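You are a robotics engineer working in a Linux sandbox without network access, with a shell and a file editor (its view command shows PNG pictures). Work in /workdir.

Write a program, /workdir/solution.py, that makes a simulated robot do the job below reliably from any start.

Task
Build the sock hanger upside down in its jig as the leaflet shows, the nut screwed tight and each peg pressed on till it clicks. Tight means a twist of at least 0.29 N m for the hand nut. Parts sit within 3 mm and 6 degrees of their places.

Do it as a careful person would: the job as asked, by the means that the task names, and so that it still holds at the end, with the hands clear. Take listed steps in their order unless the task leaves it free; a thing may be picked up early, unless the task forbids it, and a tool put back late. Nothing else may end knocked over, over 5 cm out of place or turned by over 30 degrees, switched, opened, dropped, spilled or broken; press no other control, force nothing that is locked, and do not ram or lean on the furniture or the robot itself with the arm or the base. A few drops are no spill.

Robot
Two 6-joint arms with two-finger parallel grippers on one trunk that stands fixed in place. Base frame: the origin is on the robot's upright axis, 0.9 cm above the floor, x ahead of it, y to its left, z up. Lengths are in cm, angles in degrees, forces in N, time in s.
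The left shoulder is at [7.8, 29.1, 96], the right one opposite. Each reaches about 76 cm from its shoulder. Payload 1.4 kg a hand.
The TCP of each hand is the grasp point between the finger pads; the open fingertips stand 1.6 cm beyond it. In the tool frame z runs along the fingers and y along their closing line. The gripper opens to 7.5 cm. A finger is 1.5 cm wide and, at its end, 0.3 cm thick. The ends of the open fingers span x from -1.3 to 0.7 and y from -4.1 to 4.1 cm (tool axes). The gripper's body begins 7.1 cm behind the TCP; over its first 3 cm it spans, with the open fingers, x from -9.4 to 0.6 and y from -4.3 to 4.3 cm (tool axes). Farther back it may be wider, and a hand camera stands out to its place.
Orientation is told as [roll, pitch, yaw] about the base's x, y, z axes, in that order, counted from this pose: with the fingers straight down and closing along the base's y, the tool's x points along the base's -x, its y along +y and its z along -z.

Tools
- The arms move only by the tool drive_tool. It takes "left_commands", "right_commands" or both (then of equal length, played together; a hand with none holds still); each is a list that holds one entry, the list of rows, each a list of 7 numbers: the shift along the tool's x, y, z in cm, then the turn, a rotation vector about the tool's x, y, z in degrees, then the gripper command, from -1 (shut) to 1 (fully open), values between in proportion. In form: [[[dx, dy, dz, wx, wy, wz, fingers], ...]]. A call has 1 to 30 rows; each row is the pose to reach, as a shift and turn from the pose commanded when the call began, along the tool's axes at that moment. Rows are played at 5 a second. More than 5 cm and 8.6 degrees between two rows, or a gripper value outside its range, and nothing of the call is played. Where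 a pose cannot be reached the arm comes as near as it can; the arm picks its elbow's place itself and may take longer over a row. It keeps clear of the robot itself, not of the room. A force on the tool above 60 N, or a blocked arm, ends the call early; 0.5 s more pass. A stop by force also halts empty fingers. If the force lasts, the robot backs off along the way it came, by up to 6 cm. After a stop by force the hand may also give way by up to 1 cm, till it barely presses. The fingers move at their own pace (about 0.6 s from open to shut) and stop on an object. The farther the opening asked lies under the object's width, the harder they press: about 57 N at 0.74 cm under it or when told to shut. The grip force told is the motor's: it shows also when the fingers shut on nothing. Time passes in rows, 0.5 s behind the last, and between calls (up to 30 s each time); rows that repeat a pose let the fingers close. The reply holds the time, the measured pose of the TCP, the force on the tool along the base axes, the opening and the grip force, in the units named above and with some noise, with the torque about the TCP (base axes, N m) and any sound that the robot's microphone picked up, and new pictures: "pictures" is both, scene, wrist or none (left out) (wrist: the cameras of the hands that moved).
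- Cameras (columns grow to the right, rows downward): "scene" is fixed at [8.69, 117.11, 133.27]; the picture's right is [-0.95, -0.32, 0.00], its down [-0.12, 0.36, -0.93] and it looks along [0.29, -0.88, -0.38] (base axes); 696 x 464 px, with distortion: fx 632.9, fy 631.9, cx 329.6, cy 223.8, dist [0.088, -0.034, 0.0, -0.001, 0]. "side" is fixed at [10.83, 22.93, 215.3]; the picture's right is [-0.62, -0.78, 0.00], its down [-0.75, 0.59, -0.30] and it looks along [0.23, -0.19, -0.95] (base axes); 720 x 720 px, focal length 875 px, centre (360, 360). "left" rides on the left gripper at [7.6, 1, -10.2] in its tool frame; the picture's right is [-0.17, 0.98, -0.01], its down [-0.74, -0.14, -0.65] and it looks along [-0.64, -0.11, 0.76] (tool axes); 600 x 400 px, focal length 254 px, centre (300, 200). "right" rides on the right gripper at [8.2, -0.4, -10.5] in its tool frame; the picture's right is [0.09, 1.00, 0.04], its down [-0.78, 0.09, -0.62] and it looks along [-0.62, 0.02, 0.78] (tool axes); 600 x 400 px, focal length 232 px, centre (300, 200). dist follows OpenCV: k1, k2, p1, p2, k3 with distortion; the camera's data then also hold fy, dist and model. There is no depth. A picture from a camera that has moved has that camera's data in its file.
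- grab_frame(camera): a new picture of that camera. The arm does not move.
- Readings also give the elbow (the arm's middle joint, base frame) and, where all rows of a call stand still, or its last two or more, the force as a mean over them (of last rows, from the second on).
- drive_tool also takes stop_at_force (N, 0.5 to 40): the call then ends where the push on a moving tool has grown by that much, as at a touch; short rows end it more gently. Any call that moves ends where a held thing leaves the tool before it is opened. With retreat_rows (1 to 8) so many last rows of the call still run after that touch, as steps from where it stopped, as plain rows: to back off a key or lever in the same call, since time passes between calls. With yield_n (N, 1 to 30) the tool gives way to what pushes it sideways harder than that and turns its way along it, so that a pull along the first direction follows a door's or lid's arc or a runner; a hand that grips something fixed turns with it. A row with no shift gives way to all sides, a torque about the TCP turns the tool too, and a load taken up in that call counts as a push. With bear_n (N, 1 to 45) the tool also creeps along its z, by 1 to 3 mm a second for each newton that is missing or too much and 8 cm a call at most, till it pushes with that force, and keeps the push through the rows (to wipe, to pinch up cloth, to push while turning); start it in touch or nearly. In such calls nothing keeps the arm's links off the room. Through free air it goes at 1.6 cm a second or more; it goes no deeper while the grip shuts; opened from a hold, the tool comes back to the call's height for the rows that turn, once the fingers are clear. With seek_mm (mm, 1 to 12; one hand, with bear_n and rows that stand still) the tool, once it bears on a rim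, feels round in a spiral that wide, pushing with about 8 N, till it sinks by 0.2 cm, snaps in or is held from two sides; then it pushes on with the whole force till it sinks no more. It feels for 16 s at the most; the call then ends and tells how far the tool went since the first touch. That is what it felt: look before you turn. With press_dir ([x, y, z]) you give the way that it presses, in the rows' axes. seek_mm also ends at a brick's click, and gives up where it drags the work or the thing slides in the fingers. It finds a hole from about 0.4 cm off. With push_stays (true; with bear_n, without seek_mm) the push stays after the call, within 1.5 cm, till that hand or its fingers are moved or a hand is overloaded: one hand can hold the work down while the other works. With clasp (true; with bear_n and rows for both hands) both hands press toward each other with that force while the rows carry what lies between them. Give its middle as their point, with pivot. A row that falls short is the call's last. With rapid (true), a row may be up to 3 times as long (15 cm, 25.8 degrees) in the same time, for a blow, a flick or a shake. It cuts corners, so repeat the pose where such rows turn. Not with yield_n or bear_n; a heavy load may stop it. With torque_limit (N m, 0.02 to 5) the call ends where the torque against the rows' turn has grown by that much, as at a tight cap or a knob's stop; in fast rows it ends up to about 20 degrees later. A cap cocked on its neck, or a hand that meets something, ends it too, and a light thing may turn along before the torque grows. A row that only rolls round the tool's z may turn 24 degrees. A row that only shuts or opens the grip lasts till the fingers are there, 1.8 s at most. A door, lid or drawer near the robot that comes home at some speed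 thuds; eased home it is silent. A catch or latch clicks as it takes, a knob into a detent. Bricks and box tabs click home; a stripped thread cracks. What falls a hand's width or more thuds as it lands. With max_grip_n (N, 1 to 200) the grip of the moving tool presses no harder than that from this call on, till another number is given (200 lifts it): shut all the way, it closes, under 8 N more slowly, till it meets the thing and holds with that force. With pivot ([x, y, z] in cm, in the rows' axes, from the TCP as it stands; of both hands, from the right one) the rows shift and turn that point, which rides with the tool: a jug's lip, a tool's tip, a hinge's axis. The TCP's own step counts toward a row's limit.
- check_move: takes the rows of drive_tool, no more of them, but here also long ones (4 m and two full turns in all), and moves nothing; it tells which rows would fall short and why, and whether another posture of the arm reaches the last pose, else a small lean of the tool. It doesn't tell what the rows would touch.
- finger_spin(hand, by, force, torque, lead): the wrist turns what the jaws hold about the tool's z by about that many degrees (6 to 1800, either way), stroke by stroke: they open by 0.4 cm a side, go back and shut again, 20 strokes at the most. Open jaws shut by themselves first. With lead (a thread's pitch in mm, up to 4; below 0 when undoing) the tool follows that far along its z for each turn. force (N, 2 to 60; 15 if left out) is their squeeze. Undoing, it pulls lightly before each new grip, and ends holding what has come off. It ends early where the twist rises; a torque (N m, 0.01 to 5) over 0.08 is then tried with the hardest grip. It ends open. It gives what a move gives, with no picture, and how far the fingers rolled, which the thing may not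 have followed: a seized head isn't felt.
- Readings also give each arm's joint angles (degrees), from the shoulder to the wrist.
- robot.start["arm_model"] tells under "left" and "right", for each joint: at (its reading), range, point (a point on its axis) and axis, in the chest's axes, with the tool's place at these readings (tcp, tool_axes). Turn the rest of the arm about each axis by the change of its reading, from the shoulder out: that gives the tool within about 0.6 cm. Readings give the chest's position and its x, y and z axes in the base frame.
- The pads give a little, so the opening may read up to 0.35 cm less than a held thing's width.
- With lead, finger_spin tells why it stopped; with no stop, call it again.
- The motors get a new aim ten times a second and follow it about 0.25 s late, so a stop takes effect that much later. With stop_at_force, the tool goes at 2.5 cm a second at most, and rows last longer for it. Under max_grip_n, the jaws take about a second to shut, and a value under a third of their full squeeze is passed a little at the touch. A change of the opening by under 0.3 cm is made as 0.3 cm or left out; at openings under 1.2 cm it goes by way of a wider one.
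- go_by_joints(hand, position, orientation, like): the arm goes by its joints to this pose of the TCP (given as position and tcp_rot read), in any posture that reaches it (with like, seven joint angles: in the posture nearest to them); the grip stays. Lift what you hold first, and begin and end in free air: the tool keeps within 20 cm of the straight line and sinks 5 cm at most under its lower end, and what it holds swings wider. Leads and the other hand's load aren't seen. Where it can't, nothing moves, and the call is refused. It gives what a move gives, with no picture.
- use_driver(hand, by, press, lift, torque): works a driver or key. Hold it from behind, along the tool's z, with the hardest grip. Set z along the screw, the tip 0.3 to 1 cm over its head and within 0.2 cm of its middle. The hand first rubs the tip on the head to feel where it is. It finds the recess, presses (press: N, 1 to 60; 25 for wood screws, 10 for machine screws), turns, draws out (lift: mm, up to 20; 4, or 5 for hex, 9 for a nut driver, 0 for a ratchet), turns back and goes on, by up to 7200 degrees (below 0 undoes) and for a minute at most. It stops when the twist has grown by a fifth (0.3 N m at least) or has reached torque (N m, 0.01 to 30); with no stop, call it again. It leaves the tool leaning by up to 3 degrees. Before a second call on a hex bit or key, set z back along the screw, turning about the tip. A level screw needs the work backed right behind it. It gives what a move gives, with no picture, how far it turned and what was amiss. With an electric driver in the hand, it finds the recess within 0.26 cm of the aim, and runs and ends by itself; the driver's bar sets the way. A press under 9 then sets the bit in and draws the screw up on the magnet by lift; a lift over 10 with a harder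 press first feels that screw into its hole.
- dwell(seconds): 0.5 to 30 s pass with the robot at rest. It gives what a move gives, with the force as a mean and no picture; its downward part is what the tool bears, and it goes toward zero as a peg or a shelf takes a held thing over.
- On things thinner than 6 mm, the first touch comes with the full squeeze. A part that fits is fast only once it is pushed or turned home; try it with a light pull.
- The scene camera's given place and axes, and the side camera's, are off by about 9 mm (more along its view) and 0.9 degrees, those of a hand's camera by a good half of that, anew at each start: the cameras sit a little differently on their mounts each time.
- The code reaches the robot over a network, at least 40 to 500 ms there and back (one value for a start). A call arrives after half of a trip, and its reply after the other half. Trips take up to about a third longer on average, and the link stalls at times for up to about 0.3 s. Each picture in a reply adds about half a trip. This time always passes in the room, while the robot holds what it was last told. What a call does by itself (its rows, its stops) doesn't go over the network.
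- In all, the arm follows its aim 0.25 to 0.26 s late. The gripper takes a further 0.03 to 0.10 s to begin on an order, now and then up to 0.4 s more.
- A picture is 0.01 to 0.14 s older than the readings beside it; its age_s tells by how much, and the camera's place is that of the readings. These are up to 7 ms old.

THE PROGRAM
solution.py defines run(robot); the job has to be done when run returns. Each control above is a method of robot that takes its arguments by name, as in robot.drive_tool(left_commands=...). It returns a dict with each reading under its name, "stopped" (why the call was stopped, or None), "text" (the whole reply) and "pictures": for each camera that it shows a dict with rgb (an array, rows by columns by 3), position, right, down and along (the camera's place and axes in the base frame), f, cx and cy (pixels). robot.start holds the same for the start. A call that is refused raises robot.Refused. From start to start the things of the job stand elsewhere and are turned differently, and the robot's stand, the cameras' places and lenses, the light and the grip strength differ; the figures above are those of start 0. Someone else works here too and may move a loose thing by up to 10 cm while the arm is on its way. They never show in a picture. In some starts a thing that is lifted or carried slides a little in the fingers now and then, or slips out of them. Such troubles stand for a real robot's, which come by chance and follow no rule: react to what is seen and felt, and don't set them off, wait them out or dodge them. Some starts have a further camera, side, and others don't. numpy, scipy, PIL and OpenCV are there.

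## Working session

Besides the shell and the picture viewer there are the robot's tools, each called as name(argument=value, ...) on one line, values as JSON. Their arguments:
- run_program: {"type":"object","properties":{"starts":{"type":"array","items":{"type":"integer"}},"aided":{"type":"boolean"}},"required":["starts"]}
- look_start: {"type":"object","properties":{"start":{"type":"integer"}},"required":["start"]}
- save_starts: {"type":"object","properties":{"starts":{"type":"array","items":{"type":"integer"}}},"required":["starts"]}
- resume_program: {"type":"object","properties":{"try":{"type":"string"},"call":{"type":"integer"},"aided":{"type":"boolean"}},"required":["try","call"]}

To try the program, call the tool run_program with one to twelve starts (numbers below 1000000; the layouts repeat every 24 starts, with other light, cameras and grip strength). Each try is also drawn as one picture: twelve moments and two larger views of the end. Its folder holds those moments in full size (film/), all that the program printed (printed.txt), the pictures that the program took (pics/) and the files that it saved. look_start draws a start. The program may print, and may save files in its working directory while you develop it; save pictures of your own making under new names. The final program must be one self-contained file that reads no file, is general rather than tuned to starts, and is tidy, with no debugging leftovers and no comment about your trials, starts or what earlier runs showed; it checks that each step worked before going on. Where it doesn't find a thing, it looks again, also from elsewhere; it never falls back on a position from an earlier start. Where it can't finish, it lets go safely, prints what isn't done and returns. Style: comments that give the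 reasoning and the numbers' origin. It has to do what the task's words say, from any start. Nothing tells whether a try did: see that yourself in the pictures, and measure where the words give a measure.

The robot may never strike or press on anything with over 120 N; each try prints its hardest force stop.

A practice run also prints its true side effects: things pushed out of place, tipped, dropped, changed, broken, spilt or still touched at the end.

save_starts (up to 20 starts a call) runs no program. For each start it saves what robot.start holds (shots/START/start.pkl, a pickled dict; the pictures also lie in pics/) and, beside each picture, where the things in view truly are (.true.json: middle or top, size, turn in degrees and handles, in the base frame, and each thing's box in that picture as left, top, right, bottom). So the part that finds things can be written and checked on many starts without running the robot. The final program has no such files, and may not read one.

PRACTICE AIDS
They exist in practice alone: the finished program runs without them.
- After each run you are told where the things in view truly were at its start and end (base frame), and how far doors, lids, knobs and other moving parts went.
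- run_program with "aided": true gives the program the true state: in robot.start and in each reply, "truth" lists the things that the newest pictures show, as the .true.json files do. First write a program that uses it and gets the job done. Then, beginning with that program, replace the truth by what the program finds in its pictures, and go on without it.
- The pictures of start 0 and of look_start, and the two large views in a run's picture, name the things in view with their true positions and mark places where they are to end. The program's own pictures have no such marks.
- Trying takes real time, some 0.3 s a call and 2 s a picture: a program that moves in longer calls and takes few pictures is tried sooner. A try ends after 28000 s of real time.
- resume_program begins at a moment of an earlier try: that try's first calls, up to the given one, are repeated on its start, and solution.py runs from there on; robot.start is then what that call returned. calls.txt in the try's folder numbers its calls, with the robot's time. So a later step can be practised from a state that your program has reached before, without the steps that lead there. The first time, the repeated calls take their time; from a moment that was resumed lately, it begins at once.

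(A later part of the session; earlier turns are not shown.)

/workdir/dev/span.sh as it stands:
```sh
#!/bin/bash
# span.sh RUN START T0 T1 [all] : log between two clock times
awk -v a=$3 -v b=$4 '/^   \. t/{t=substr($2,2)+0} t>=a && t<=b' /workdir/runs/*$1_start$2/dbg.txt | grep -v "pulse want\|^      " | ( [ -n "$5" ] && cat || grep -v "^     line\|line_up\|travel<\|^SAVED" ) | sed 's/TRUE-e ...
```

View /workdir/runs/036_start11/film.png

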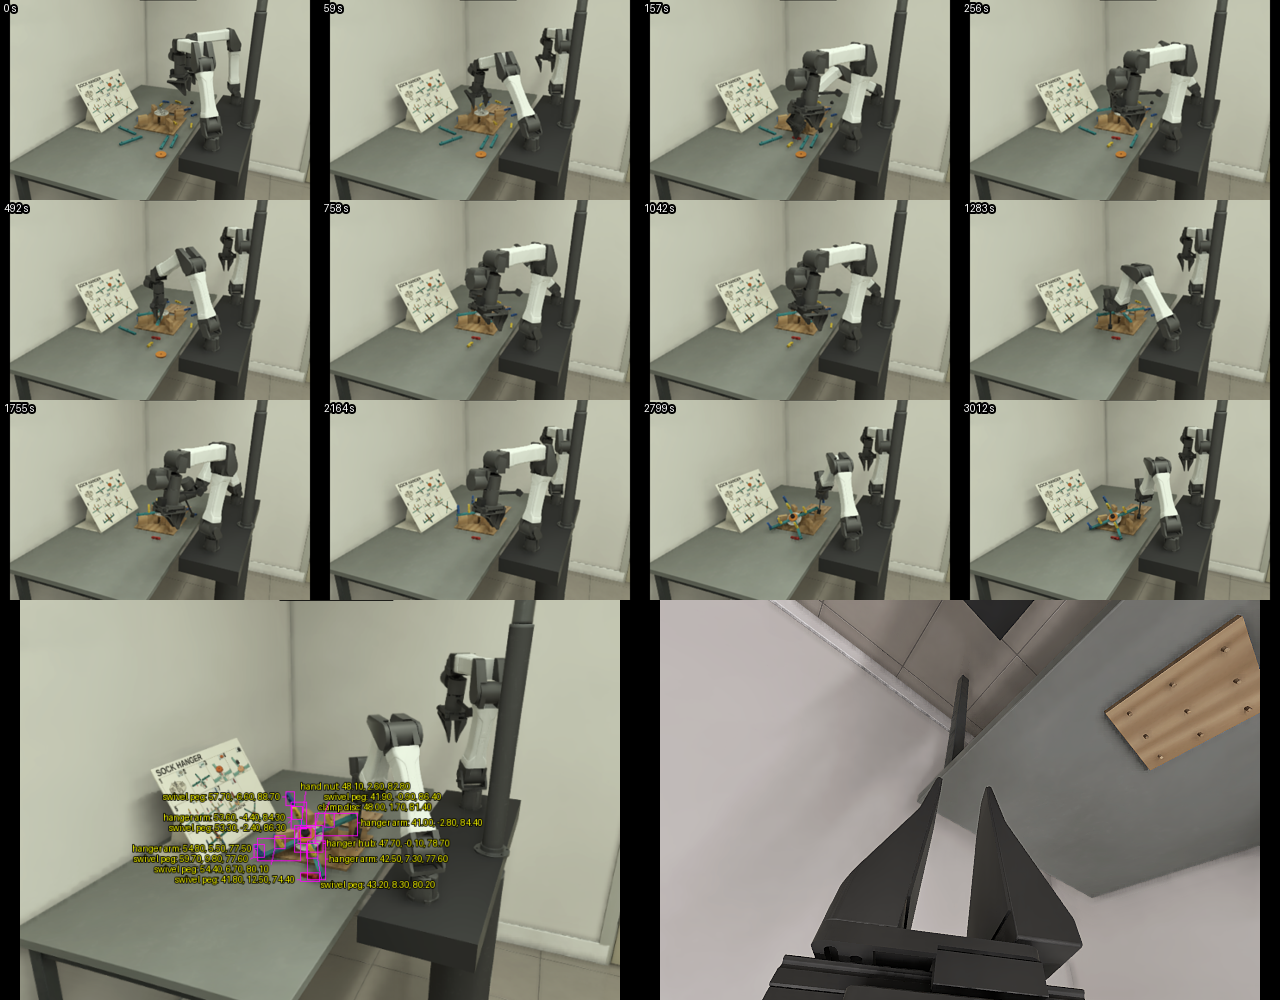

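```bash
cd /workdir && dev/span.sh 036 11 1174 1324 | cut -c1-220
```

```text
 . t1174.0 r move<press_home [51.3 -13.72 90.19] lag [-0.2 1.9 -2.2 2.1 0. 0.1] F [-13.4, -4.3, -3.4] gap 4.16 ['stops so far: 1, the hardest at 60 N']
PICK peg yellow left (2.85, -0.47, 0, -12) (0, 0) [40.49 22.32 74.49] cost 1.2 seat
 . t1188.4 l move<settle [40.5 19.66 77.12] lag [0.4 1.1 0.8 -1.6 0.5 0.6] F [-1.0, -0.2, 3.7] gap 2.83 ['stops so far: 1, the hardest at 60 N']
 . t1190.4 l move<pick [40.52 19.64 75.55] lag [0.5 1.2 0.8 -1.2 -1.1 -1. ] F [-0.1, -1.3, 2.7] gap 2.83 ['stops so far: 1, the hardest at 60 N']
 . t1191.7 l pulse<settle<pick [40.44 19.67 75.57] lag [0.1 -0.2 -0.2 0.1 0.1 0.1] F [-1.7, 1.4, -0.1] gap 2.83 ['stops so far: 1, the hardest at 60 N']
 at grasp err [0.03 -0.06 -0.03] T [0.59 0.23 0.02] tilt 93/92 foot [73.4, 75.3]
 . t1193.1 l grip<shut<pick [40.44 19.66 75.57] lag [0.1 -0.2 -0.2 0.1 0.2 0. ] F [-1.9, 0.3, 0.0] gap 1.04 ['stops so far: 1, the hardest at 60 N']
 . t1194.6 l move<pick [40.66 19.52 79.23] lag [0.1 -1.6 -0.8 1.8 -0. 0.1] F [0.4, 0.6, -4.9] gap 1.04 ['stops so far: 1, the hardest at 60 N']
 lifted gap 1.04 T [0.62 0.3 0.05] tilt 92/92 foot [77.1, 79.0]
 . t1203.6 l move<landings [51. -0.92 86.2 ] lag [0.5 1.4 -1.5 -1.2 -0.3 -0.9] F [-7.1, 2.2, 5.3] gap 1.04 ['stops so far: 1, the hardest at 60 N']
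 hover [-0.36 0.04 1.08] T [0.56 0.24 0.01] tilt 0/0 foot [83.4, 88.7]
 . t1208.0 l land<landings<plug [51.22 -0.93 85.8 ] lag [0.1 1.6 -0.2 1.3 0.2 0. ] F [-5.9, 1.4, 6.8] gap 1.04 ['stops so far: 1, the hardest at 60 N']
 . t1210.3 l sink<push<landings [51.31 -1. 85.75] lag [0. 2.2 0.2 2.7 0.4 0.1] F [-4.8, 1.8, 7.2] gap 1.04 ['stops so far: 1, the hardest at 60 N']
 land [0.12 -0.04 0.89] want [0. 0. 0.89] T [0.53 0.21 0. ] tilt 2/3 foot [83.1, 88.5]
 . t1213.0 l sink<push<plug [51.27 -1.09 85.41] lag [0.2 4.3 1.7 9.6 1. 0.4] F [-4.0, 1.6, 12.9] gap 1.04 ['stops so far: 1, the hardest at 60 N']
 . t1214.8 l relax<clings<plug [51.44 -1.08 85.88] lag [-0. 0. -0.1 0.3 0.2 -0.1] F [0.4, 0.8, 0.0] gap 1.04 ['stops so far: 1, the hardest at 60 N']
 . t1216.3 l move<clings [51.52 -1.22 88.69] lag [0.1 -1.9 0.6 2. 0.1 -0.1] F [4.6, -3.7, -5.8] gap 1.04 ['stops so far: 1, the hardest at 60 N']
 pull rise 2.82 lift 0.23 sup 0.90 T [0.45 0.35 -0.23] tilt 3/4 foot [85.8, 91.2]
 . t1218.0 l move<landings [51.16 -0.91 86.19] lag [0.4 1.4 -1.5 1.8 -1.1 1. ] F [-8.4, 3.7, 3.8] gap 1.04 ['stops so far: 1, the hardest at 60 N']
 hover [-0.28 0.15 1.04] T [0.48 0.23 0.06] tilt 1/0 foot [83.3, 88.6]
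 . t1221.1 l land<landings<plug [51.22 -1.04 85.88] lag [0.3 1.8 -0.2 1.2 0.1 0. ] F [-4.9, 2.1, 5.7] gap 1.04 ['stops so far: 1, the hardest at 60 N']
 . t1223.3 l sink<push<landings [51.25 -1.12 85.75] lag [0.1 2.2 0.3 2.3 0.2 0.1] F [-2.8, 1.8, 7.2] gap 1.04 ['stops so far: 1, the hardest at 60 N']
 land [0.04 -0.03 0.91] want [-0.05 0.08 0.89] T [0.52 0.28 -0.01] tilt 1/2 foot [83.2, 88.5]
 . t1226.1 l sink<push<plug [51.37 -1.04 85.47] lag [-0.2 4.2 1.7 9.8 1.2 0.3] F [-2.7, 1.4, 11.7] gap 1.04 ['stops so far: 1, the hardest at 60 N']
 . t1227.8 l relax<clings<plug [51.42 -1.22 85.86] lag [0.3 0. -0.1 0.1 0. -0.2] F [-0.5, 1.3, 0.7] gap 1.04 ['stops so far: 1, the hardest at 60 N']
 . t1229.5 l move<clings [51.51 -1.28 88.61] lag [0. -1.9 -0.9 2. 0.1 -0.1] F [0.5, 0.5, -5.1] gap 1.04 ['stops so far: 1, the hardest at 60 N']
 pull rise 2.76 lift 0.22 sup 0.92 T [0.46 0.42 -0.23] tilt 2/3 foot [85.7, 91.1]
 . t1231.2 l move<landings [51.38 -0.92 86.41] lag [0.4 1.6 -0.6 -1.7 0.7 0.8] F [-5.5, 1.9, 4.9] gap 1.04 ['stops so far: 1, the hardest at 60 N']
 hover [-0.04 0.12 1.3 ] T [0.55 0.24 0.01] tilt 0/1 foot [83.6, 88.9]
 . t1234.2 l land<landings<plug [51.2 -0.93 85.95] lag [0.1 1.9 -0.1 1. 0.2 0.1] F [-5.6, 3.8, 6.3] gap 1.04 ['stops so far: 1, the hardest at 60 N']
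 . t1235.3 l land<landings<plug [51.21 -0.91 85.9 ] lag [0. 2.3 -0.1 1.2 0.4 0.1] F [-6.4, 3.2, 7.9] gap 1.04 ['stops so far: 1, the hardest at 60 N']
 . t1237.5 l sink<push<landings [51.26 -1.03 85.87] lag [0.2 2.3 0.3 2.4 0.3 0.2] F [-4.0, 2.0, 6.7] gap 1.04 ['stops so far: 1, the hardest at 60 N']
 land [-0.03 0.07 1. ] want [-0.1 0.15 0.9 ] T [0.53 0.21 0.02] tilt 0/1 foot [83.3, 88.6]
 . t1240.3 l sink<push<plug [51.36 -0.98 85.53] lag [-0.1 4.2 1.8 9.7 0.9 0.3] F [-3.0, 1.6, 10.8] gap 1.04 ['stops so far: 1, the hardest at 60 N']
 sink [0.04 -0.05 0.83] T [0.47 0.2 0.1 ] tilt 1/2 foot [83.1, 88.4]
 . t1241.7 l click<plug<mount [51.34 -1.06 85.65] lag [0.1 3.5 2.2 10.8 0.9 -0. ] F [-1.3, 0.7, 8.6] gap 1.04 ['stops so far: 1, the hardest at 60 N']
 press 9 [-1.3, 0.7, 8.6] [-0.04 -0.01 -0.05] False
 . t1242.8 l click<plug<mount [51.32 -1.05 85.61] lag [0.1 3.9 2.5 12. 1.1 -0. ] F [-0.6, -0.5, 9.6] gap 1.04 ['stops so far: 1, the hardest at 60 N']
 press 10 [-0.6, -0.5, 9.6] [-0.07 0. -0.09] False
 . t1243.8 l click<plug<mount [51.31 -1.05 85.55] lag [0.1 4.4 2.9 13.3 1.2 -0.1] F [1.8, -1.3, 9.9] gap 1.04 ['stops so far: 1, the hardest at 60 N']
 press 11 [1.8, -1.3, 9.9] [-0.08 0.01 -0.14] False
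 . t1244.9 l click<plug<mount [51.25 -1.07 85.48] lag [0.2 4.8 3.1 15.1 1.4 0. ] F [2.0, -0.1, 11.7] gap 1.04 ['stops so far: 1, the hardest at 60 N']
 press 13 [2.0, -0.1, 11.7] [-0.14 -0.01 -0.21] False
 . t1246.0 l click<plug<mount [51.25 -1.03 85.39] lag [0.1 5.3 3.5 16.9 1.6 0. ] F [1.0, -1.4, 13.1] gap 1.04 ['stops so far: 1, the hardest at 60 N']
 press 14 [1.0, -1.4, 13.1] [-0.14 0.03 -0.3 ] False
 . t1247.0 l click<plug<mount [51.12 -0.98 85.22] lag [0.1 6. 3.7 18.9 1.8 0. ] F [0.5, 0.0, 14.0] gap 1.04 ['stops so far: 1, the hardest at 60 N']
 press 16 [0.5, 0.0, 14.0] [-0.27 0.07 -0.48] False
 . t1248.2 l click<plug<mount [51. -0.95 85.08] lag [0.2 6.7 4. 21.3 2. 0.1] F [-0.5, 0.0, 17.9] gap 1.04 ['stops so far: 1, the hardest at 60 N']
 press 18 [-0.5, 0.0, 17.9] [-0.39 0.1 -0.62] False
 . t1249.3 l click<plug<mount [50.95 -1. 85. ] lag [0.2 7.5 4.6 23.8 2.2 0.1] F [0.8, -0.5, 17.8] gap 1.04 ['stops so far: 1, the hardest at 60 N']
 press 20 [0.8, -0.5, 17.8] [-0.43 0.06 -0.69] False
 . t1251.1 l relax<plug<mount [51.34 -1.14 85.81] lag [-0. 0.2 0.3 0.9 0.1 -0.4] F [-0.8, 1.3, 0.9] gap 1.04 ['stops so far: 1, the hardest at 60 N']
 . t1252.9 l relax<clings<plug [51.43 -1.08 85.75] lag [0. -0.3 -0.1 -0. 0. -0.1] F [0.5, -0.1, -0.5] gap 1.04 ['stops so far: 1, the hardest at 60 N']
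 . t1254.6 l move<clings [51.47 -1.15 88.48] lag [0.1 -1.9 -1.1 2.1 -0. -0. ] F [-0.5, -0.3, -5.1] gap 1.04 ['stops so far: 1, the hardest at 60 N']
 pull rise 2.74 lift 0.32 sup 0.92 T [0.48 0.29 -0.19] tilt 1/2 foot [85.7, 91.0]
 . t1256.2 l move<landings [51.26 -0.99 86.17] lag [0.4 1.1 0.7 -1.5 -0.9 0. ] F [0.3, -1.9, 3.3] gap 1.04 ['stops so far: 1, the hardest at 60 N']
 hover [-0.22 0.03 1.06] T [0.51 0.22 0.04] tilt 1/1 foot [83.4, 88.7]
 . t1261.8 l land<landings<plug [51.31 -1.12 85.81] lag [0.2 1.8 -0.3 1.1 0. 0.1] F [-5.3, 1.6, 5.3] gap 1.04 ['stops so far: 1, the hardest at 60 N']
 . t1264.1 l sink<push<landings [51.35 -1.18 85.72] lag [0.1 2.3 0.1 2.1 0.2 0.2] F [-3.4, 1.9, 6.9] gap 1.04 ['stops so far: 1, the hardest at 60 N']
 land [0.06 -0.2 0.9 ] want [0.13 -0.26 0.91] T [0.49 0.2 0.01] tilt 3/3 foot [83.1, 88.5]
 . t1266.9 l sink<push<plug [51.33 -1.17 85.45] lag [-0.2 4.3 1.6 9.7 1.3 0.6] F [-7.2, 3.3, 12.7] gap 1.04 ['stops so far: 1, the hardest at 60 N']
 . t1268.6 l relax<clings<plug [51.45 -1.22 85.91] lag [0.1 0. -0.1 0.1 0.2 -0.2] F [-2.4, 0.9, 1.2] gap 1.04 ['stops so far: 1, the hardest at 60 N']
 . t1270.3 l move<clings [51.5 -1.36 88.47] lag [0.2 -2.1 0.6 1.9 -0.1 0. ] F [3.5, -1.5, -5.4] gap 1.04 ['stops so far: 1, the hardest at 60 N']
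 pull rise 2.57 lift 0.20 sup 0.92 T [0.47 0.42 -0.25] tilt 4/5 foot [85.6, 91.0]
 . t1271.8 l move<landings [51.36 -1.02 86.42] lag [-0.4 1.5 -1.2 1.7 1.1 1.1] F [-5.9, 4.1, 3.1] gap 1.04 ['stops so far: 1, the hardest at 60 N']
 hover [0.03 0.18 1.44] T [0.42 0.26 -0.11] tilt 1/2 foot [83.6, 88.9]
 . t1279.5 l land<landings<plug [51.26 -0.76 86.02] lag [0.1 2.1 -0.2 0.8 0.2 0. ] F [-3.6, 0.9, 5.7] gap 1.04 ['stops so far: 1, the hardest at 60 N']
 . t1280.6 l land<landings<plug [51.25 -0.77 85.98] lag [0.1 2.5 -0.2 0.9 0.2 -0. ] F [-3.2, 1.7, 7.5] gap 1.04 ['stops so far: 1, the hardest at 60 N']
 . t1282.8 l sink<push<landings [51.28 -0.84 85.91] lag [0.1 2.4 0.3 2.1 0.2 0.2] F [-5.6, 2.7, 6.4] gap 1.04 ['stops so far: 1, the hardest at 60 N']
 land [-0.21 0.15 0.99] want [-0.15 0.27 0.91] T [0.52 0.25 0.02] tilt 1/1 foot [83.3, 88.6]
 . t1285.6 l sink<push<plug [51.26 -1. 85.63] lag [0. 4.2 1.8 10. 1.2 0.5] F [-3.7, 2.6, 12.9] gap 1.04 ['stops so far: 1, the hardest at 60 N']
 . t1287.3 l relax<clings<plug [51.4 -1.03 86.03] lag [-0. 0.1 -0.1 0.2 0.1 -0.2] F [-1.4, -0.5, 2.7] gap 1.04 ['stops so far: 1, the hardest at 60 N']
 . t1289.0 l move<clings [51.39 -1.1 88.3 ] lag [0.2 -2.3 -1. 2.2 -0. -0.1] F [-0.5, 0.2, -5.9] gap 1.04 ['stops so far: 1, the hardest at 60 N']
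 pull rise 2.28 lift 0.31 sup 0.92 T [0.45 0.35 -0.23] tilt 1/3 foot [85.4, 90.8]
 . t1290.7 l move<landings [51.42 -1.03 86.13] lag [-0.3 1.1 -1.2 -1.4 0.8 0.9] F [-5.2, 3.5, 5.4] gap 1.04 ['stops so far: 1, the hardest at 60 N']
 hover [0.01 0.19 1.09] T [0.53 0.27 0.03] tilt 1/2 foot [83.4, 88.7]
 . t1296.2 l land<landings<plug [51.51 -1.37 85.88] lag [0.1 1.8 -0.2 1.3 0.2 0. ] F [-5.2, 2.2, 5.5] gap 1.04 ['stops so far: 1, the hardest at 60 N']
 . t1298.5 l sink<push<landings [51.57 -1.39 85.88] lag [-0.1 2.4 -0. 2.3 0.3 0.2] F [-3.2, 1.5, 6.9] gap 1.04 ['stops so far: 1, the hardest at 60 N']
 land [0.3 -0.33 1.05] want [0.22 -0.35 0.95] T [0.47 0.24 -0.04] tilt 4/5 foot [83.2, 88.7]
 . t1301.3 l sink<push<plug [51.53 -1.43 85.62] lag [-0. 4.4 1.4 10. 0.7 0.8] F [-3.3, 1.8, 11.9] gap 1.04 ['stops so far: 1, the hardest at 60 N']
 . t1303.0 l relax<clings<plug [51.7 -1.47 86.08] lag [0. 0. -0. 0.1 0.1 -0.1] F [-1.8, 2.3, 1.4] gap 1.04 ['stops so far: 1, the hardest at 60 N']
 . t1304.5 l move<clings [51.86 -1.57 88.98] lag [0. -1.8 1. 2.3 -0. -0.1] F [5.0, -2.9, -5.2] gap 1.04 ['stops so far: 1, the hardest at 60 N']
 pull rise 2.93 lift 0.25 sup 0.92 T [0.49 0.33 -0.2 ] tilt 6/6 foot [86.1, 91.6]
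 . t1305.7 l relax<clings<plug [51.76 -1.53 88.64] lag [0. -0.3 -0.2 -0.8 0.1 -0. ] F [0.9, -0.9, -1.5] gap 1.04 ['stops so far: 1, the hardest at 60 N']
 . t1307.2 l move<clings [51.88 -1.61 91.43] lag [-0. -1.8 -0.9 2.1 -0. 0. ] F [-0.8, -0.2, -5.2] gap 1.04 ['stops so far: 1, the hardest at 60 N']
 pull rise 2.80 lift 0.28 sup 0.86 T [0.47 0.36 -0.23] tilt 5/6 foot [88.6, 94.1]
SETBACK the peg did not find its pin
 . t1308.5 l relax<recover<persist [51.77 -1.56 91.1 ] lag [0. -0.3 -0.2 -0.7 0.1 -0. ] F [2.1, -0.3, -0.5] gap 1.04 ['stops so far: 1, the hardest at 60 N']
 . t1310.0 l move<recover [51.69 -1.53 93.97] lag [-0. -1.5 -1.6 2.6 -0. 0. ] F [-1.9, 0.9, -4.9] gap 1.04 ['stops so far: 1, the hardest at 60 N']
 . t1319.5 l move<lay_down [51.6 16.72 75.56] lag [0.2 1.5 0.2 -2.1 1.1 -1.2] F [0.3, -0.7, 3.5] gap 1.04 ['stops so far: 1, the hardest at 60 N']
 . t1320.8 l pulse<settle<lay_down [52.1 16.52 75.69] lag [0.1 -0.2 -0.3 0.5 0.2 0.2] F [-0.7, 0.1, -0.1] gap 1.04 ['stops so far: 1, the hardest at 60 N']
 . t1321.9 l relax<let_go<lay_down [52.1 16.49 75.7 ] lag [0.2 -0.3 -0.2 -0. -0. 0. ] F [0.4, 0.6, -0.6] gap 1.04 ['stops so far: 1, the hardest at 60 N']
 . t1323.4 l grip<let_go<lay_down [52.1 16.5 75.7] lag [0.2 -0.2 -0.2 -0. -0. -0. ] F [-2.4, 1.4, -0.6] gap 2.34 ['stops so far: 1, the hardest at 60 N']
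```

```bash
cd /workdir && for s in 10 5 9 14 16; do echo == $s; python dev/brief.py 036 $s | grep -E "yellow|blue|red|!" | grep -v CLEAR | cut -c1-120; done
```

```text
== 10
  78 v199  yellow l x0.8 y0 t34 s0/0 (42,4) c11.2 relay |T
 110 v204  RAKE? yellow [59.54 5.64 75.2 ] [('l', -4.6, array([-4.3, 7.4]), 2)] |
 134 v207  RAKE? yellow [59.53 5.65 75.22] [('l', -5.9, array([-4.3, 7.4]), None) |
 165 v212  RAKE? yellow [58.2 10.34 75.23] [('l', -7.5, array([-9.9, 3.6]), None) |
 193 v217  RAKE? yellow [53.05 13.4 75.24] [('l', -5.0, array([-1.5, 8.5]), None) |T
 243 v224  yellow l x2.9 y180 t-12 s0/0 (53,23) c10.9 relay |T
 271 v229  RAKE? blue [ 64.15 -30.19 74.5 ] [('l', 2.7, array([-4.1, -3.5]), 2),  |
 972 v310  yellow l x2.9 y0 t-12 s0/0 (52,30) c0.9 seat |hlUCC
1055 v324  yellow r x2.9 y180 t44 s0/0 (55,-18) c3.2 seat |hlUhhhls(22)C
1125 v340  yellow l x2.9 y0 t-12 s0/0 (48,30) c2.2 seat |hlspC
1205 v353  yellow r x3.7 y180 t44 s0/0 (44,-11) c3.8 seat |hls(22)C
1261 v363  blue l x2.9 y0 t24 s0/0 (36,-10) c8.7 relay |T
1301 v368  blue l x2.9 y0 t-12 s0/0 (38,31) c1.0 seat |hlUhlUhlspC
1398 v389  blue r x2.9 y0 t-24 s-30/0 (61,-28) c7.0 seat |hlspC
1477 v402  blue r x2.9 y180 t34 s-10/0 (62,-13) c4.9 seat |hls(20)C
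1520 v412  blue r x2.9 y0 t44 s0/0 (58,-12) c11.3 relay |T
1555 v418  blue l x2.9 y0 t-12 s0/0 (35,22) c1.3 seat |hls(22)C
1607 v428  red r x2.9 y0 t-12 s0/0 (45,-24) c1.3 seat |hls(20)C
== 5
 109 v203  yellow l x2.9 y0 t12 s0/15 (29,-14) c17.9 relay |T
 150 v208  blue l x2.9 y0 t12 s0/0 (27,-6) c8.8 relay |T
 766 v288  yellow r x2.9 y0 t-12 s0/0 (33,-48) c1.1 seat |hlspC
 841 v301  yellow l x2.9 y0 t-12 s0/0 (29,16) c1.0 seat |hlspC
 921 v314  yellow r x2.9 y180 t12 s-20/0 (41,-34) c6.6 seat | !the right arm stopped: out of reach
 933 v315  yellow r x0.8 y0 t34 s0/0 (41,-34) c10.0 relay |T
 961 v320  yellow l x2.9 y0 t-12 s0/0 (34,15) c1.4 seat |hlspC
1043 v333  yellow r x2.9 y180 t-32 s0/0 (31,-42) c8.9 relay |T
1067 v338  yellow l x2.9 y180 t44 s0/0 (37,14) c1.0 seat |hlsC
1121 v348  blue l x2.9 y0 t-12 s0/0 (28,26) c2.5 seat |hlsUhhlUhlspC
1234 v371  blue r x2.9 y180 t24 s-10/0 (53,-31) c4.0 seat |hlsC
1284 v381  blue r x2.9 y0 t24 s-10/0 (55,-22) c9.0 relay |T
1310 v386  blue l x2.9 y0 t-12 s0/0 (27,14) c1.0 seat |hlspC
1392 v399  blue r x3.7 y0 t34 s0/0 (46,-35) c9.7 relay |T
1415 v404  blue l x2.9 y0 t-24 s0/0 (27,14) c1.2 seat |hlspC
1498 v417  red r x2.9 y0 t-12 s-20/0 (41,-39) c4.5 seat |hlspC
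== 9
 119 v206  blue l x2.9 y180 t34 s10/0 (64,16) c13.3 relay | !the peg is not where it was
 761 v295  yellow r x2.9 y0 t-24 s0/0 (44,-13) c1.2 seat |hhls(18)C
 811 v308  yellow r x2.9 y0 t-12 s0/0 (49,-33) c1.0 seat |hlspC
 892 v321  yellow r x3.7 y0 t-24 s-20/0 (67,-24) c6.4 seat |hls(16)C
 941 v331  yellow r x2.7 y90 t44 s0/0 (64,-2) c18.4 relay |T
 962 v336  yellow r x2.9 y180 t44 s0/0 (53,-26) c1.7 seat |hls(16)C
 999 v346  blue l x2.9 y0 t-12 s0/0 (31,16) c1.3 seat |hls(14)C
1050 v356  blue r x2.9 y0 t-12 s0/0 (35,-2) c1.7 seat |hls(14)C
1103 v366  blue l x2.9 y180 t44 s0/0 (66,11) c4.0 seat |hlU(20)C
1158 v377  blue r x2.9 y0 t48 s-20/0 (63,-15) c14.0 relay |T
1192 v382  blue l x2.9 y0 t-12 s0/0 (31,26) c1.5 seat |hls(22)C
1240 v392  red r x2.9 y180 t34 s0/0 (50,-8) c3.0 seat |hhhlUhls(20)C
== 14
 112 v200  RAKE? yellow [ 19.48 -34.45 73.98] [('l', -2.3, array([ 1.5, -8.5]), 2 |
 148 v203  RAKE? yellow [ 19.48 -34.44 74.01] [('l', -3.1, array([ 0.9, -5.3]), N | !no clear way for the left arm
 170 v205  RAKE? yellow [ 19.48 -34.44 74. ] [('l', -1.4, array([ 1.8, -10.3]), 2 |
 188 v208  RAKE? yellow [ 19.48 -34.44 74. ] [('l', -2.7, array([ 1.5, -8.5]), No |T
 246 v215  blue r x2.9 y0 t12 s0/0 (38,-16) c8.3 relay |T
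 280 v220  blue r x2.9 y0 t12 s0/0 (47,-5) c11.9 relay |T
1076 v300  yellow r x2.9 y0 t-24 s0/0 (28,-36) c2.1 seat |hls(11)C
1122 v312  yellow r x2.9 y0 t-12 s0/0 (28,-48) c1.1 seat |hlUhlsC
1181 v326  yellow r x3.7 y0 t-32 s10/0 (21,-39) c5.4 seat |hlsC
1228 v336  yellow r x0.8 y180 t-32 s-20/0 (22,-21) c18.0 relay |T
1274 v341  yellow l x2.9 y0 t-12 s0/0 (34,20) c1.2 seat |hlsC
1329 v355  blue r x2.9 y0 t-12 s0/0 (46,-34) c2.0 seat |hlUhls(18)C
1405 v369  blue r x2.9 y0 t-12 s0/0 (56,-26) c2.2 seat |hlsC
1453 v379  blue r x2.9 y180 t-24 s0/0 (23,3) c11.0 relay |T
1497 v384  blue r x2.9 y0 t-12 s0/0 (48,-34) c1.7 seat |hlsC
1542 v394  blue r x3.7 y180 t-32 s10/0 (22,-34) c16.8 relay |T
1579 v399  blue r x2.9 y180 t34 s0/0 (49,-30) c1.1 seat |hls(9)C
1617 v409  red r x2.9 y0 t44 s0/0 (45,-24) c8.5 relay |T
1652 v414  red l x2.9 y0 t-12 s0/0 (34,19) c1.1 seat |hlsC
== 16
  81 v198  yellow r x2.9 y0 t-24 s0/0 (46,-27) c11.0 relay |T
 107 v204  blue r x0.8 y0 t44 s10/0 (29,-29) c13.9 relay | !the fingers do not get around the peg
 147 v207  blue r x0.8 y0 t34 s10/0 (29,-29) c14.9 relay |T
 187 v212  red r x0.8 y0 t34 s20/0 (61,-13) c16.6 relay |T
 830 v291  yellow r x2.9 y0 t-12 s0/0 (25,-24) c1.7 seat |hls(18)C
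 868 v301  yellow r x2.9 y180 t34 s0/0 (57,-44) c2.0 seat |hlsC
 902 v311  yellow r x2.9 y180 t44 s0/0 (65,-25) c2.2 seat |hls(14)C
 946 v322  yellow r x2.9 y180 t34 s20/0 (25,-53) c5.5 seat |hls(18)C
 995 v332  blue r x2.9 y0 t-12 s0/0 (29,-29) c2.0 seat |hlsC
1032 v342  blue l x2.9 y0 t-12 s0/0 (34,15) c1.0 seat |hls(13)C
1070 v352  blue r x2.9 y180 t24 s0/0 (27,-37) c1.8 seat |hls(16)C
1118 v362  blue r x2.9 y0 t24 s0/0 (52,-37) c8.7 relay |T
1142 v367  blue l x2.9 y0 t-12 s0/0 (35,6) c1.0 seat |hls(16)C
1186 v377  red l x2.9 y0 t-12 s0/0 (47,10) c1.6 seat |hls(11)C
```

```bash
cd /workdir && dev/span.sh 036 11 1087 1174 | grep -v "^ \. " | cut -c1-200; echo ......; dev/span.sh 036 11 1324 2200 | grep -E "^ (land|sink|pressed|pull|CONFIRM|press (18|20|2[2-9]|[3-5][0-9]))|PICK|SETBACK|PRESS" | sed -E 's/ T \[[^]]*\]//' | cut -c1-130
```

```text
 TIGHT [0.03 -0.03 0.1 ] T [0.5 0.18 -0.08] tilt 0/1 foot [83.1, 85.7] [33. 52. 58. 70.]
PICK peg yellow right (2.85, -0.47, 0, -12) (0, 0) [28.12 -13.31 74.61] cost 1.1 seat
 at grasp err [-0.01 -0.08 0.12] T [0.6 0.16 -0.08] tilt 93/93 foot [73.4, 75.3]
 lifted gap 1.04 T [0.49 0.34 -0.07] tilt 93/92 foot [76.8, 78.6]
 hover [-0.4 0.25 1.35] T [0.55 0.2 -0.05] tilt 1/0 foot [83.6, 88.9]
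 hover [-0.06 0.19 1.72] T [0.52 0.19 -0.11] tilt 0/1 foot [83.9, 89.2]
 land [0.16 -0.04 0.96] want [0. 0. 0.89] T [0.56 0.22 -0.14] tilt 1/1 foot [83.2, 88.5]
 sink [0.14 0.08 0.78] T [0.51 0.21 -0.03] tilt 1/2 foot [83.0, 88.3]
 press 9 [2.3, -0.4, 7.5] [-0.04 0.04 -0.05] False
 press 10 [2.7, -0.7, 10.3] [-0.07 0.04 -0.11] False
 press 11 [3.7, 1.0, 8.5] [-0.11 0.05 -0.17] False
 press 13 [1.6, 0.5, 10.1] [-0.18 0.03 -0.32] False
 press 14 [1.1, 0.2, 11.8] [-0.35 0.04 -0.5 ] False
 press 16 [0.8, 0.2, 13.6] [-0.46 0.02 -0.66] False
 press 18 [0.9, 0.3, 15.3] [-0.46 -0.07 -0.75] False
 press 20 [3.5, 0.3, 17.9] [-0.52 -0.01 -0.86] False
 pressed [0.05 0.07 0.58] T [0.52 0.13 -0.05] tilt 1/2 foot [82.8, 88.2]
 CONFIRM 0.98/0.98 0.76/0.77 shift 0.27 T [0.5 0.16 -0.06] tilt 1/0 foot [82.8, 88.2]
PRESS right (0, 1.5, 0, 12) 96 -51
 at grasp err [0.08 0.03 -0.24] T [0.52 0.15 -0.07] tilt 1/1 foot [82.8, 88.2]
 press 9 [4.9, 0.6, 8.2] [-0.08 -0.02 -0.18] False
 press 10 [3.2, 0.5, 9.3] [-0.07 -0.04 -0.22] False
 press 11 [9.6, 2.5, 12.7] [-0.08 0. -0.26] False
 press 13 [3.7, 1.8, 11.1] [-0.1 -0.02 -0.33] False
 press 14 [-0.8, 0.8, 11.4] [-0.13 -0.04 -0.34] False
 press 16 [-0.7, -0.2, 12.8] [-0.16 -0.06 -0.38] False
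 press 18 [-4.5, -1.7, 14.1] [-0.17 -0.01 -0.4 ] False
 press 20 [5.7, 1.5, 18.9] [-0.16 0.03 -0.46] False
 press 22 [5.3, -0.1, 21.0] [-0.24 -0.02 -0.61] False
 press 25 [2.1, 0.4, 22.0] [-0.33 -0.07 -0.71] False
 press 28 [-0.4, -0.6, 23.6] [-0.35 -0.13 -0.83] False
 press 32 [-1.3, -1.5, 27.1] [-0.44 -0.07 -1.12] False
 press 35 [5.6, 1.4, 30.0] [-0.52 -0.14 -1.83] True
PICK peg yellow left (2.85, -0.47, 0, -12) (0, 0) [40.49 22.32 74.49] cost 1.2 seat
......
PICK peg yellow left (2.85, -0.47, 0, -24) (0, 0) [52.3 13.71 74.58] cost 1.3 seat
 land [0.05 -0.03 0.91] want [0. 0. 0.89] tilt 2/2 foot [83.2, 88.5]
 pull rise 2.17 lift 0.26 sup 0.76 tilt 2/2 foot [85.3, 90.7]
 land [0.02 0.05 0.89] want [-0.08 0.16 0.91] tilt 2/2 foot [83.1, 88.5]
 pull rise 2.50 lift 0.27 sup 0.88 tilt 3/2 foot [85.6, 91.0]
 land [-0.11 0.06 0.91] want [-0.13 0.21 0.9 ] tilt 1/1 foot [83.2, 88.5]
 pull rise 2.83 lift 0.28 sup 0.92 tilt 3/3 foot [85.9, 91.3]
 land [0.18 -0.22 1.01] want [0.12 -0.24 0.91] tilt 3/3 foot [83.2, 88.6]
 pull rise 2.73 lift 0.26 sup 0.88 tilt 4/4 foot [85.9, 91.4]
 land [-0.11 0.28 0.92] want [-0.13 0.29 0.91] tilt 1/1 foot [83.2, 88.5]
 pull rise 2.83 lift 0.30 sup 0.92 tilt 2/2 foot [85.9, 91.3]
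 land [-0.05 -0.06 0.94] want [0.06 -0.18 0.92] tilt 2/2 foot [83.2, 88.5]
 pull rise 2.63 lift 0.26 sup 0.92 tilt 3/3 foot [85.8, 91.1]
 pull rise 2.70 lift 0.27 sup 0.94 tilt 3/3 foot [88.3, 93.6]
SETBACK the peg did not find its pin
PICK peg yellow left (2.85, -0.47, 0, -32) (0, 0) [52.23 13.83 74.57] cost 1.6 seat
 land [0.05 -0.08 0.95] want [0. 0. 0.89] tilt 1/2 foot [83.2, 88.5]
 pull rise 2.84 lift 0.33 sup 0.97 tilt 2/2 foot [86.0, 91.4]
 land [0.01 0.06 0.86] want [-0.04 0.14 0.95] tilt 1/1 foot [83.1, 88.4]
 sink [0.05 -0. 0.74] tilt 1/2 foot [83.0, 88.3]
 press 18 [-0.6, 0.3, 16.8] [-0.27 0.16 -0.46] False
 press 20 [-5.8, 2.2, 17.9] [-0.29 0.18 -0.58] False
 press 22 [-3.2, 0.8, 20.1] [-0.5 0.27 -0.85] False
 press 25 [-2.1, 0.7, 22.4] [-0.59 0.38 -1.39] False
 pressed [-0. 0.01 0.5 ] tilt 1/2 foot [82.8, 88.1]
 CONFIRM 1.00/1.00 0.79/0.85 shift 0.10 tilt 1/0 foot [82.8, 88.1]
PRESS right (0, 1.5, 0, 24) 68 -2
 press 18 [5.0, 3.1, 17.6] [-0.23 -0.08 -0.42] False
 press 20 [-2.8, -1.4, 16.5] [-0.29 -0.08 -0.47] False
 press 22 [4.1, 2.3, 20.6] [-0.46 -0.17 -0.73] False
 press 25 [1.8, 2.4, 21.9] [-0.5 -0.17 -0.82] False
 press 28 [-2.3, -1.0, 24.6] [-0.57 -0.13 -0.94] False
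 press 32 [-3.7, -1.1, 25.5] [-0.67 -0.23 -1.53] False
 press 35 [2.4, 1.8, 30.5] [-0.67 -0.24 -1.65] False
 press 40 [1.2, 0.4, 31.6] [-0.78 -0.29 -2.15] True
PICK peg yellow right (2.85, -0.47, 180, 44) (0, 0) [52.04 -47.04 74.54] cost 1.7 seat
 land [0.08 0.24 1.05] want [0. 0. 0.89] tilt 2/3 foot [83.1, 88.5]
 pull rise 2.52 lift 0.26 sup 0.90 tilt 3/4 foot [85.6, 91.0]
 land [0.09 0.16 1.03] want [0. -0.03 1.05] tilt 3/2 foot [83.1, 88.5]
 pull rise 2.46 lift 0.27 sup 0.93 tilt 3/3 foot [85.5, 90.9]
 land [0.09 0.1 1. ] want [0. -0.02 1.04] tilt 2/1 foot [83.1, 88.5]
 sink [0.17 0.12 0.88] tilt 1/2 foot [83.1, 88.4]
 press 18 [1.9, -0.5, 15.8] [0.02 -0.14 -0.37] False
 press 20 [0.6, 0.3, 17.0] [0.01 -0.13 -0.43] False
 press 22 [0.5, 0.8, 20.1] [0. -0.18 -0.5 ] False
 press 25 [-0.5, 0.2, 22.3] [0.01 -0.2 -0.6 ] False
 press 28 [-0.3, 0.4, 25.4] [0.01 -0.24 -0.7 ] False
 press 32 [-0.1, 0.8, 28.0] [-0.11 -0.28 -0.84] False
 press 35 [-0.1, 1.1, 30.9] [-0.2 -0.28 -1.17] False
 CONFIRM 0.87/0.88 0.67/0.66 shift 0.17 tilt 2/0 foot [82.3, 87.7]
PICK peg yellow right (2.85, -0.47, 0, -24) (-30, 0) [58.68 -33.62 74.56] cost 6.5 seat
 land [0.1 0. 0.89] want [0. 0. 0.89] tilt 1/1 foot [83.1, 88.5]
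 pull rise 2.36 lift 0.12 sup 0.95 tilt 2/3 foot [85.5, 90.9]
 land [0.06 0.15 0.89] want [-0.12 -0.05 0.89] tilt 1/1 foot [83.1, 88.4]
 pull rise 2.31 lift 0.23 sup 0.90 tilt 2/2 foot [85.4, 90.8]
 land [0.03 0.09 0.88] want [-0.12 -0.05 0.89] tilt 1/0 foot [83.1, 88.4]
 pull rise 2.34 lift 0.20 sup 0.95 tilt 0/1 foot [85.5, 90.8]
 land [0.03 0.08 0.86] want [-0.15 -0.05 0.89] tilt 1/0 foot [83.1, 88.4]
 pull rise 2.42 lift 0.19 sup 0.94 tilt 1/2 foot [85.5, 90.9]
 land [0.02 0.09 0.87] want [-0.17 -0.07 0.88] tilt 2/1 foot [83.1, 88.4]
 pull rise 2.52 lift 0.18 sup 0.93 tilt 2/2 foot [85.6, 91.0]
 land [0.01 -0.04 0.9 ] want [-0.18 -0.07 0.87] tilt 1/1 foot [83.1, 88.4]
 pull rise 2.43 lift 0.16 sup 0.94 tilt 1/2 foot [85.5, 90.8]
 pull rise 2.48 lift 0.11 sup 0.97 tilt 1/2 foot [87.9, 93.2]
SETBACK the peg did not find its pin
PICK peg yellow left (2.85, -0.47, 0, -12) (0, 0) [26.97 18.6 74.56] cost 1.2 seat
SETBACK the hand does not get over the peg
PICK peg yellow left (2.85, -0.47, 0, -24) (0, 0) [27. 18.67 74.56] cost 2.2 seat
 land [-0.02 -0.08 0.88] want [0. 0. 0.89] tilt 0/0 foot [83.1, 88.4]
 pull rise 2.38 lift 0.24 sup 0.97 tilt 1/1 foot [85.6, 90.9]
 land [0.08 -0.04 0.94] want [-0.1 0.1 0.88] tilt 0/0 foot [83.2, 88.5]
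 pull rise 2.41 lift 0.22 sup 0.97 tilt 1/1 foot [85.6, 90.9]
 land [0.01 0.12 0.92] want [-0.14 0.14 0.91] tilt 1/0 foot [83.2, 88.5]
 sink [-0.04 -0. 0.7 ] tilt 0/0 foot [83.0, 88.3]
 press 18 [-0.4, -0.2, 13.8] [-0.46 0.22 -0.63] False
 press 20 [0.9, -0.8, 15.6] [-0.58 0.24 -0.75] False
 pressed [-0.1 0.04 0.59] tilt 0/1 foot [82.8, 88.1]
 CONFIRM 0.93/0.94 0.77/0.80 shift 0.22 tilt 0/0 foot [82.8, 88.2]
PRESS right (0, 1.5, 0, 12) 152 -72
 press 18 [-2.3, -3.9, 16.2] [-0.14 -0.02 -0.23] False
 press 20 [-0.8, 0.2, 16.9] [-0.15 -0.02 -0.29] False
 press 22 [0.9, 0.7, 21.0] [-0.15 -0.07 -0.36] False
 press 25 [-0.4, -1.6, 23.3] [-0.2 -0.07 -0.49] False
 press 28 [-4.1, -3.1, 25.0] [-0.31 -0.16 -0.66] False
 press 32 [0.0, -0.6, 26.5] [-0.42 -0.26 -1.05] False
 press 35 [0.5, 1.6, 29.4] [-0.44 -0.33 -1.21] False
 press 40 [3.0, 2.1, 34.0] [-0.52 -0.33 -1.68] True
PICK peg blue right (2.85, -0.47, 0, -12) (0, 0) [36.31 -35.38 75.34] cost 1.2 seat
 land [0.14 -0.08 1.04] want [0. 0. 0.89] tilt 2/2 foot [83.2, 88.6]
 pull rise 2.90 lift 0.27 sup 0.85 tilt 3/4 foot [86.1, 91.5]
 land [0.07 -0.08 1.05] want [-0.04 -0.04 1.04] tilt 1/1 foot [83.3, 88.6]
 pull rise 3.14 lift 0.26 sup 0.86 tilt 1/2 foot [86.4, 91.8]
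 land [-0.05 -0.01 1.05] want [-0.12 -0.13 1.05] tilt 1/0 foot [83.3, 88.6]
 pull rise 3.31 lift 0.27 sup 0.80 tilt 2/3 foot [86.6, 92.0]
 land [-0.26 -0.3 0.94] want [-0.15 -0.21 1.05] tilt 1/1 foot [83.1, 88.5]
 pull rise 3.11 lift 0.27 sup 0.97 tilt 0/1 foot [85.5, 90.8]
 land [0.14 0.46 0.98] want [0.17 0.22 1.05] tilt 1/2 foot [83.2, 88.5]
 sink [0.22 0.42 0.84] tilt 2/3 foot [83.0, 88.4]
 press 18 [0.1, 0.2, 16.0] [-0.35 -0.08 -0.74] False
 press 20 [0.9, -1.0, 18.1] [-0.41 -0.07 -0.89] False
 press 22 [0.0, 0.8, 19.6] [-0.46 -0.09 -1.03] False
 pressed [0.18 0.3 0.57] tilt 2/2 foot [82.8, 88.1]
 CONFIRM 0.94/0.92 0.77/0.77 shift 0.09 tilt 2/0 foot [82.8, 88.1]
PRESS right (0, 1.5, 0, 24) 61 -37
 press 18 [-2.9, -2.1, 14.9] [-0.19 -0.02 -0.46] False
 press 20 [-0.1, -0.8, 17.0] [-0.21 0. -0.53] False
 press 22 [-2.3, -0.4, 19.3] [-0.27 -0.01 -0.63] False
 press 25 [2.3, 0.7, 22.3] [-0.45 -0.09 -0.92] False
 press 28 [0.7, 0.9, 24.5] [-0.51 -0.12 -1.08] False
 press 32 [0.9, -0.4, 25.9] [-0.63 -0.16 -1.61] False
 press 35 [2.0, -0.5, 29.2] [-0.64 -0.12 -2.07] True
PICK peg blue right (2.85, -0.47, 0, -24) (0, 0) [32.17 -25.48 74.46] cost 1.6 seat
 land [0.12 -0.08 0.89] want [0. 0. 0.89] tilt 1/3 foot [83.1, 88.5]
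 sink [0.27 -0.01 0.65] tilt 2/3 foot [82.9, 88.2]
 press 18 [0.3, -0.8, 16.1] [-0.26 0.06 -0.52] False
 press 20 [-1.2, -2.8, 18.2] [-0.35 0.14 -0.63] False
 press 22 [-2.6, -3.0, 19.4] [-0.47 0.04 -0.97] False
 press 25 [-0.6, -2.5, 22.0] [-0.51 0.06 -1.1 ] False
 pressed [0.18 -0.01 0.49] tilt 2/3 foot [82.7, 88.1]
 CONFIRM 0.99/0.99 0.85/0.85 shift 0.14 tilt 2/0 foot [82.7, 88.1]
PRESS left (0, 1.5, 0, 34) 5 -58
 press 18 [0.3, -0.7, 15.7] [-0.27 0.19 -0.5 ] False
 press 20 [-0.8, 1.0, 18.0] [-0.35 0.18 -0.59] False
 press 22 [1.7, -1.1, 20.5] [-0.49 0.27 -0.83] False
 press 25 [-2.1, 1.7, 21.1] [-0.54 0.29 -0.94] False
 press 28 [1.3, -1.5, 24.3] [-0.68 0.36 -1.51] False
 press 32 [3.7, -1.2, 26.5] [-0.76 0.37 -1.7 ] False
 press 35 [-2.4, 1.4, 29.3] [-0.78 0.38 -1.83] False
 press 40 [0.3, 0.0, 33.2] [-0.72 0.36 -2.25] True
PICK peg blue right (2.85, -0.47, 180, 44) (0, 0) [60.75 -42.67 74.53] cost 1.6 seat
```

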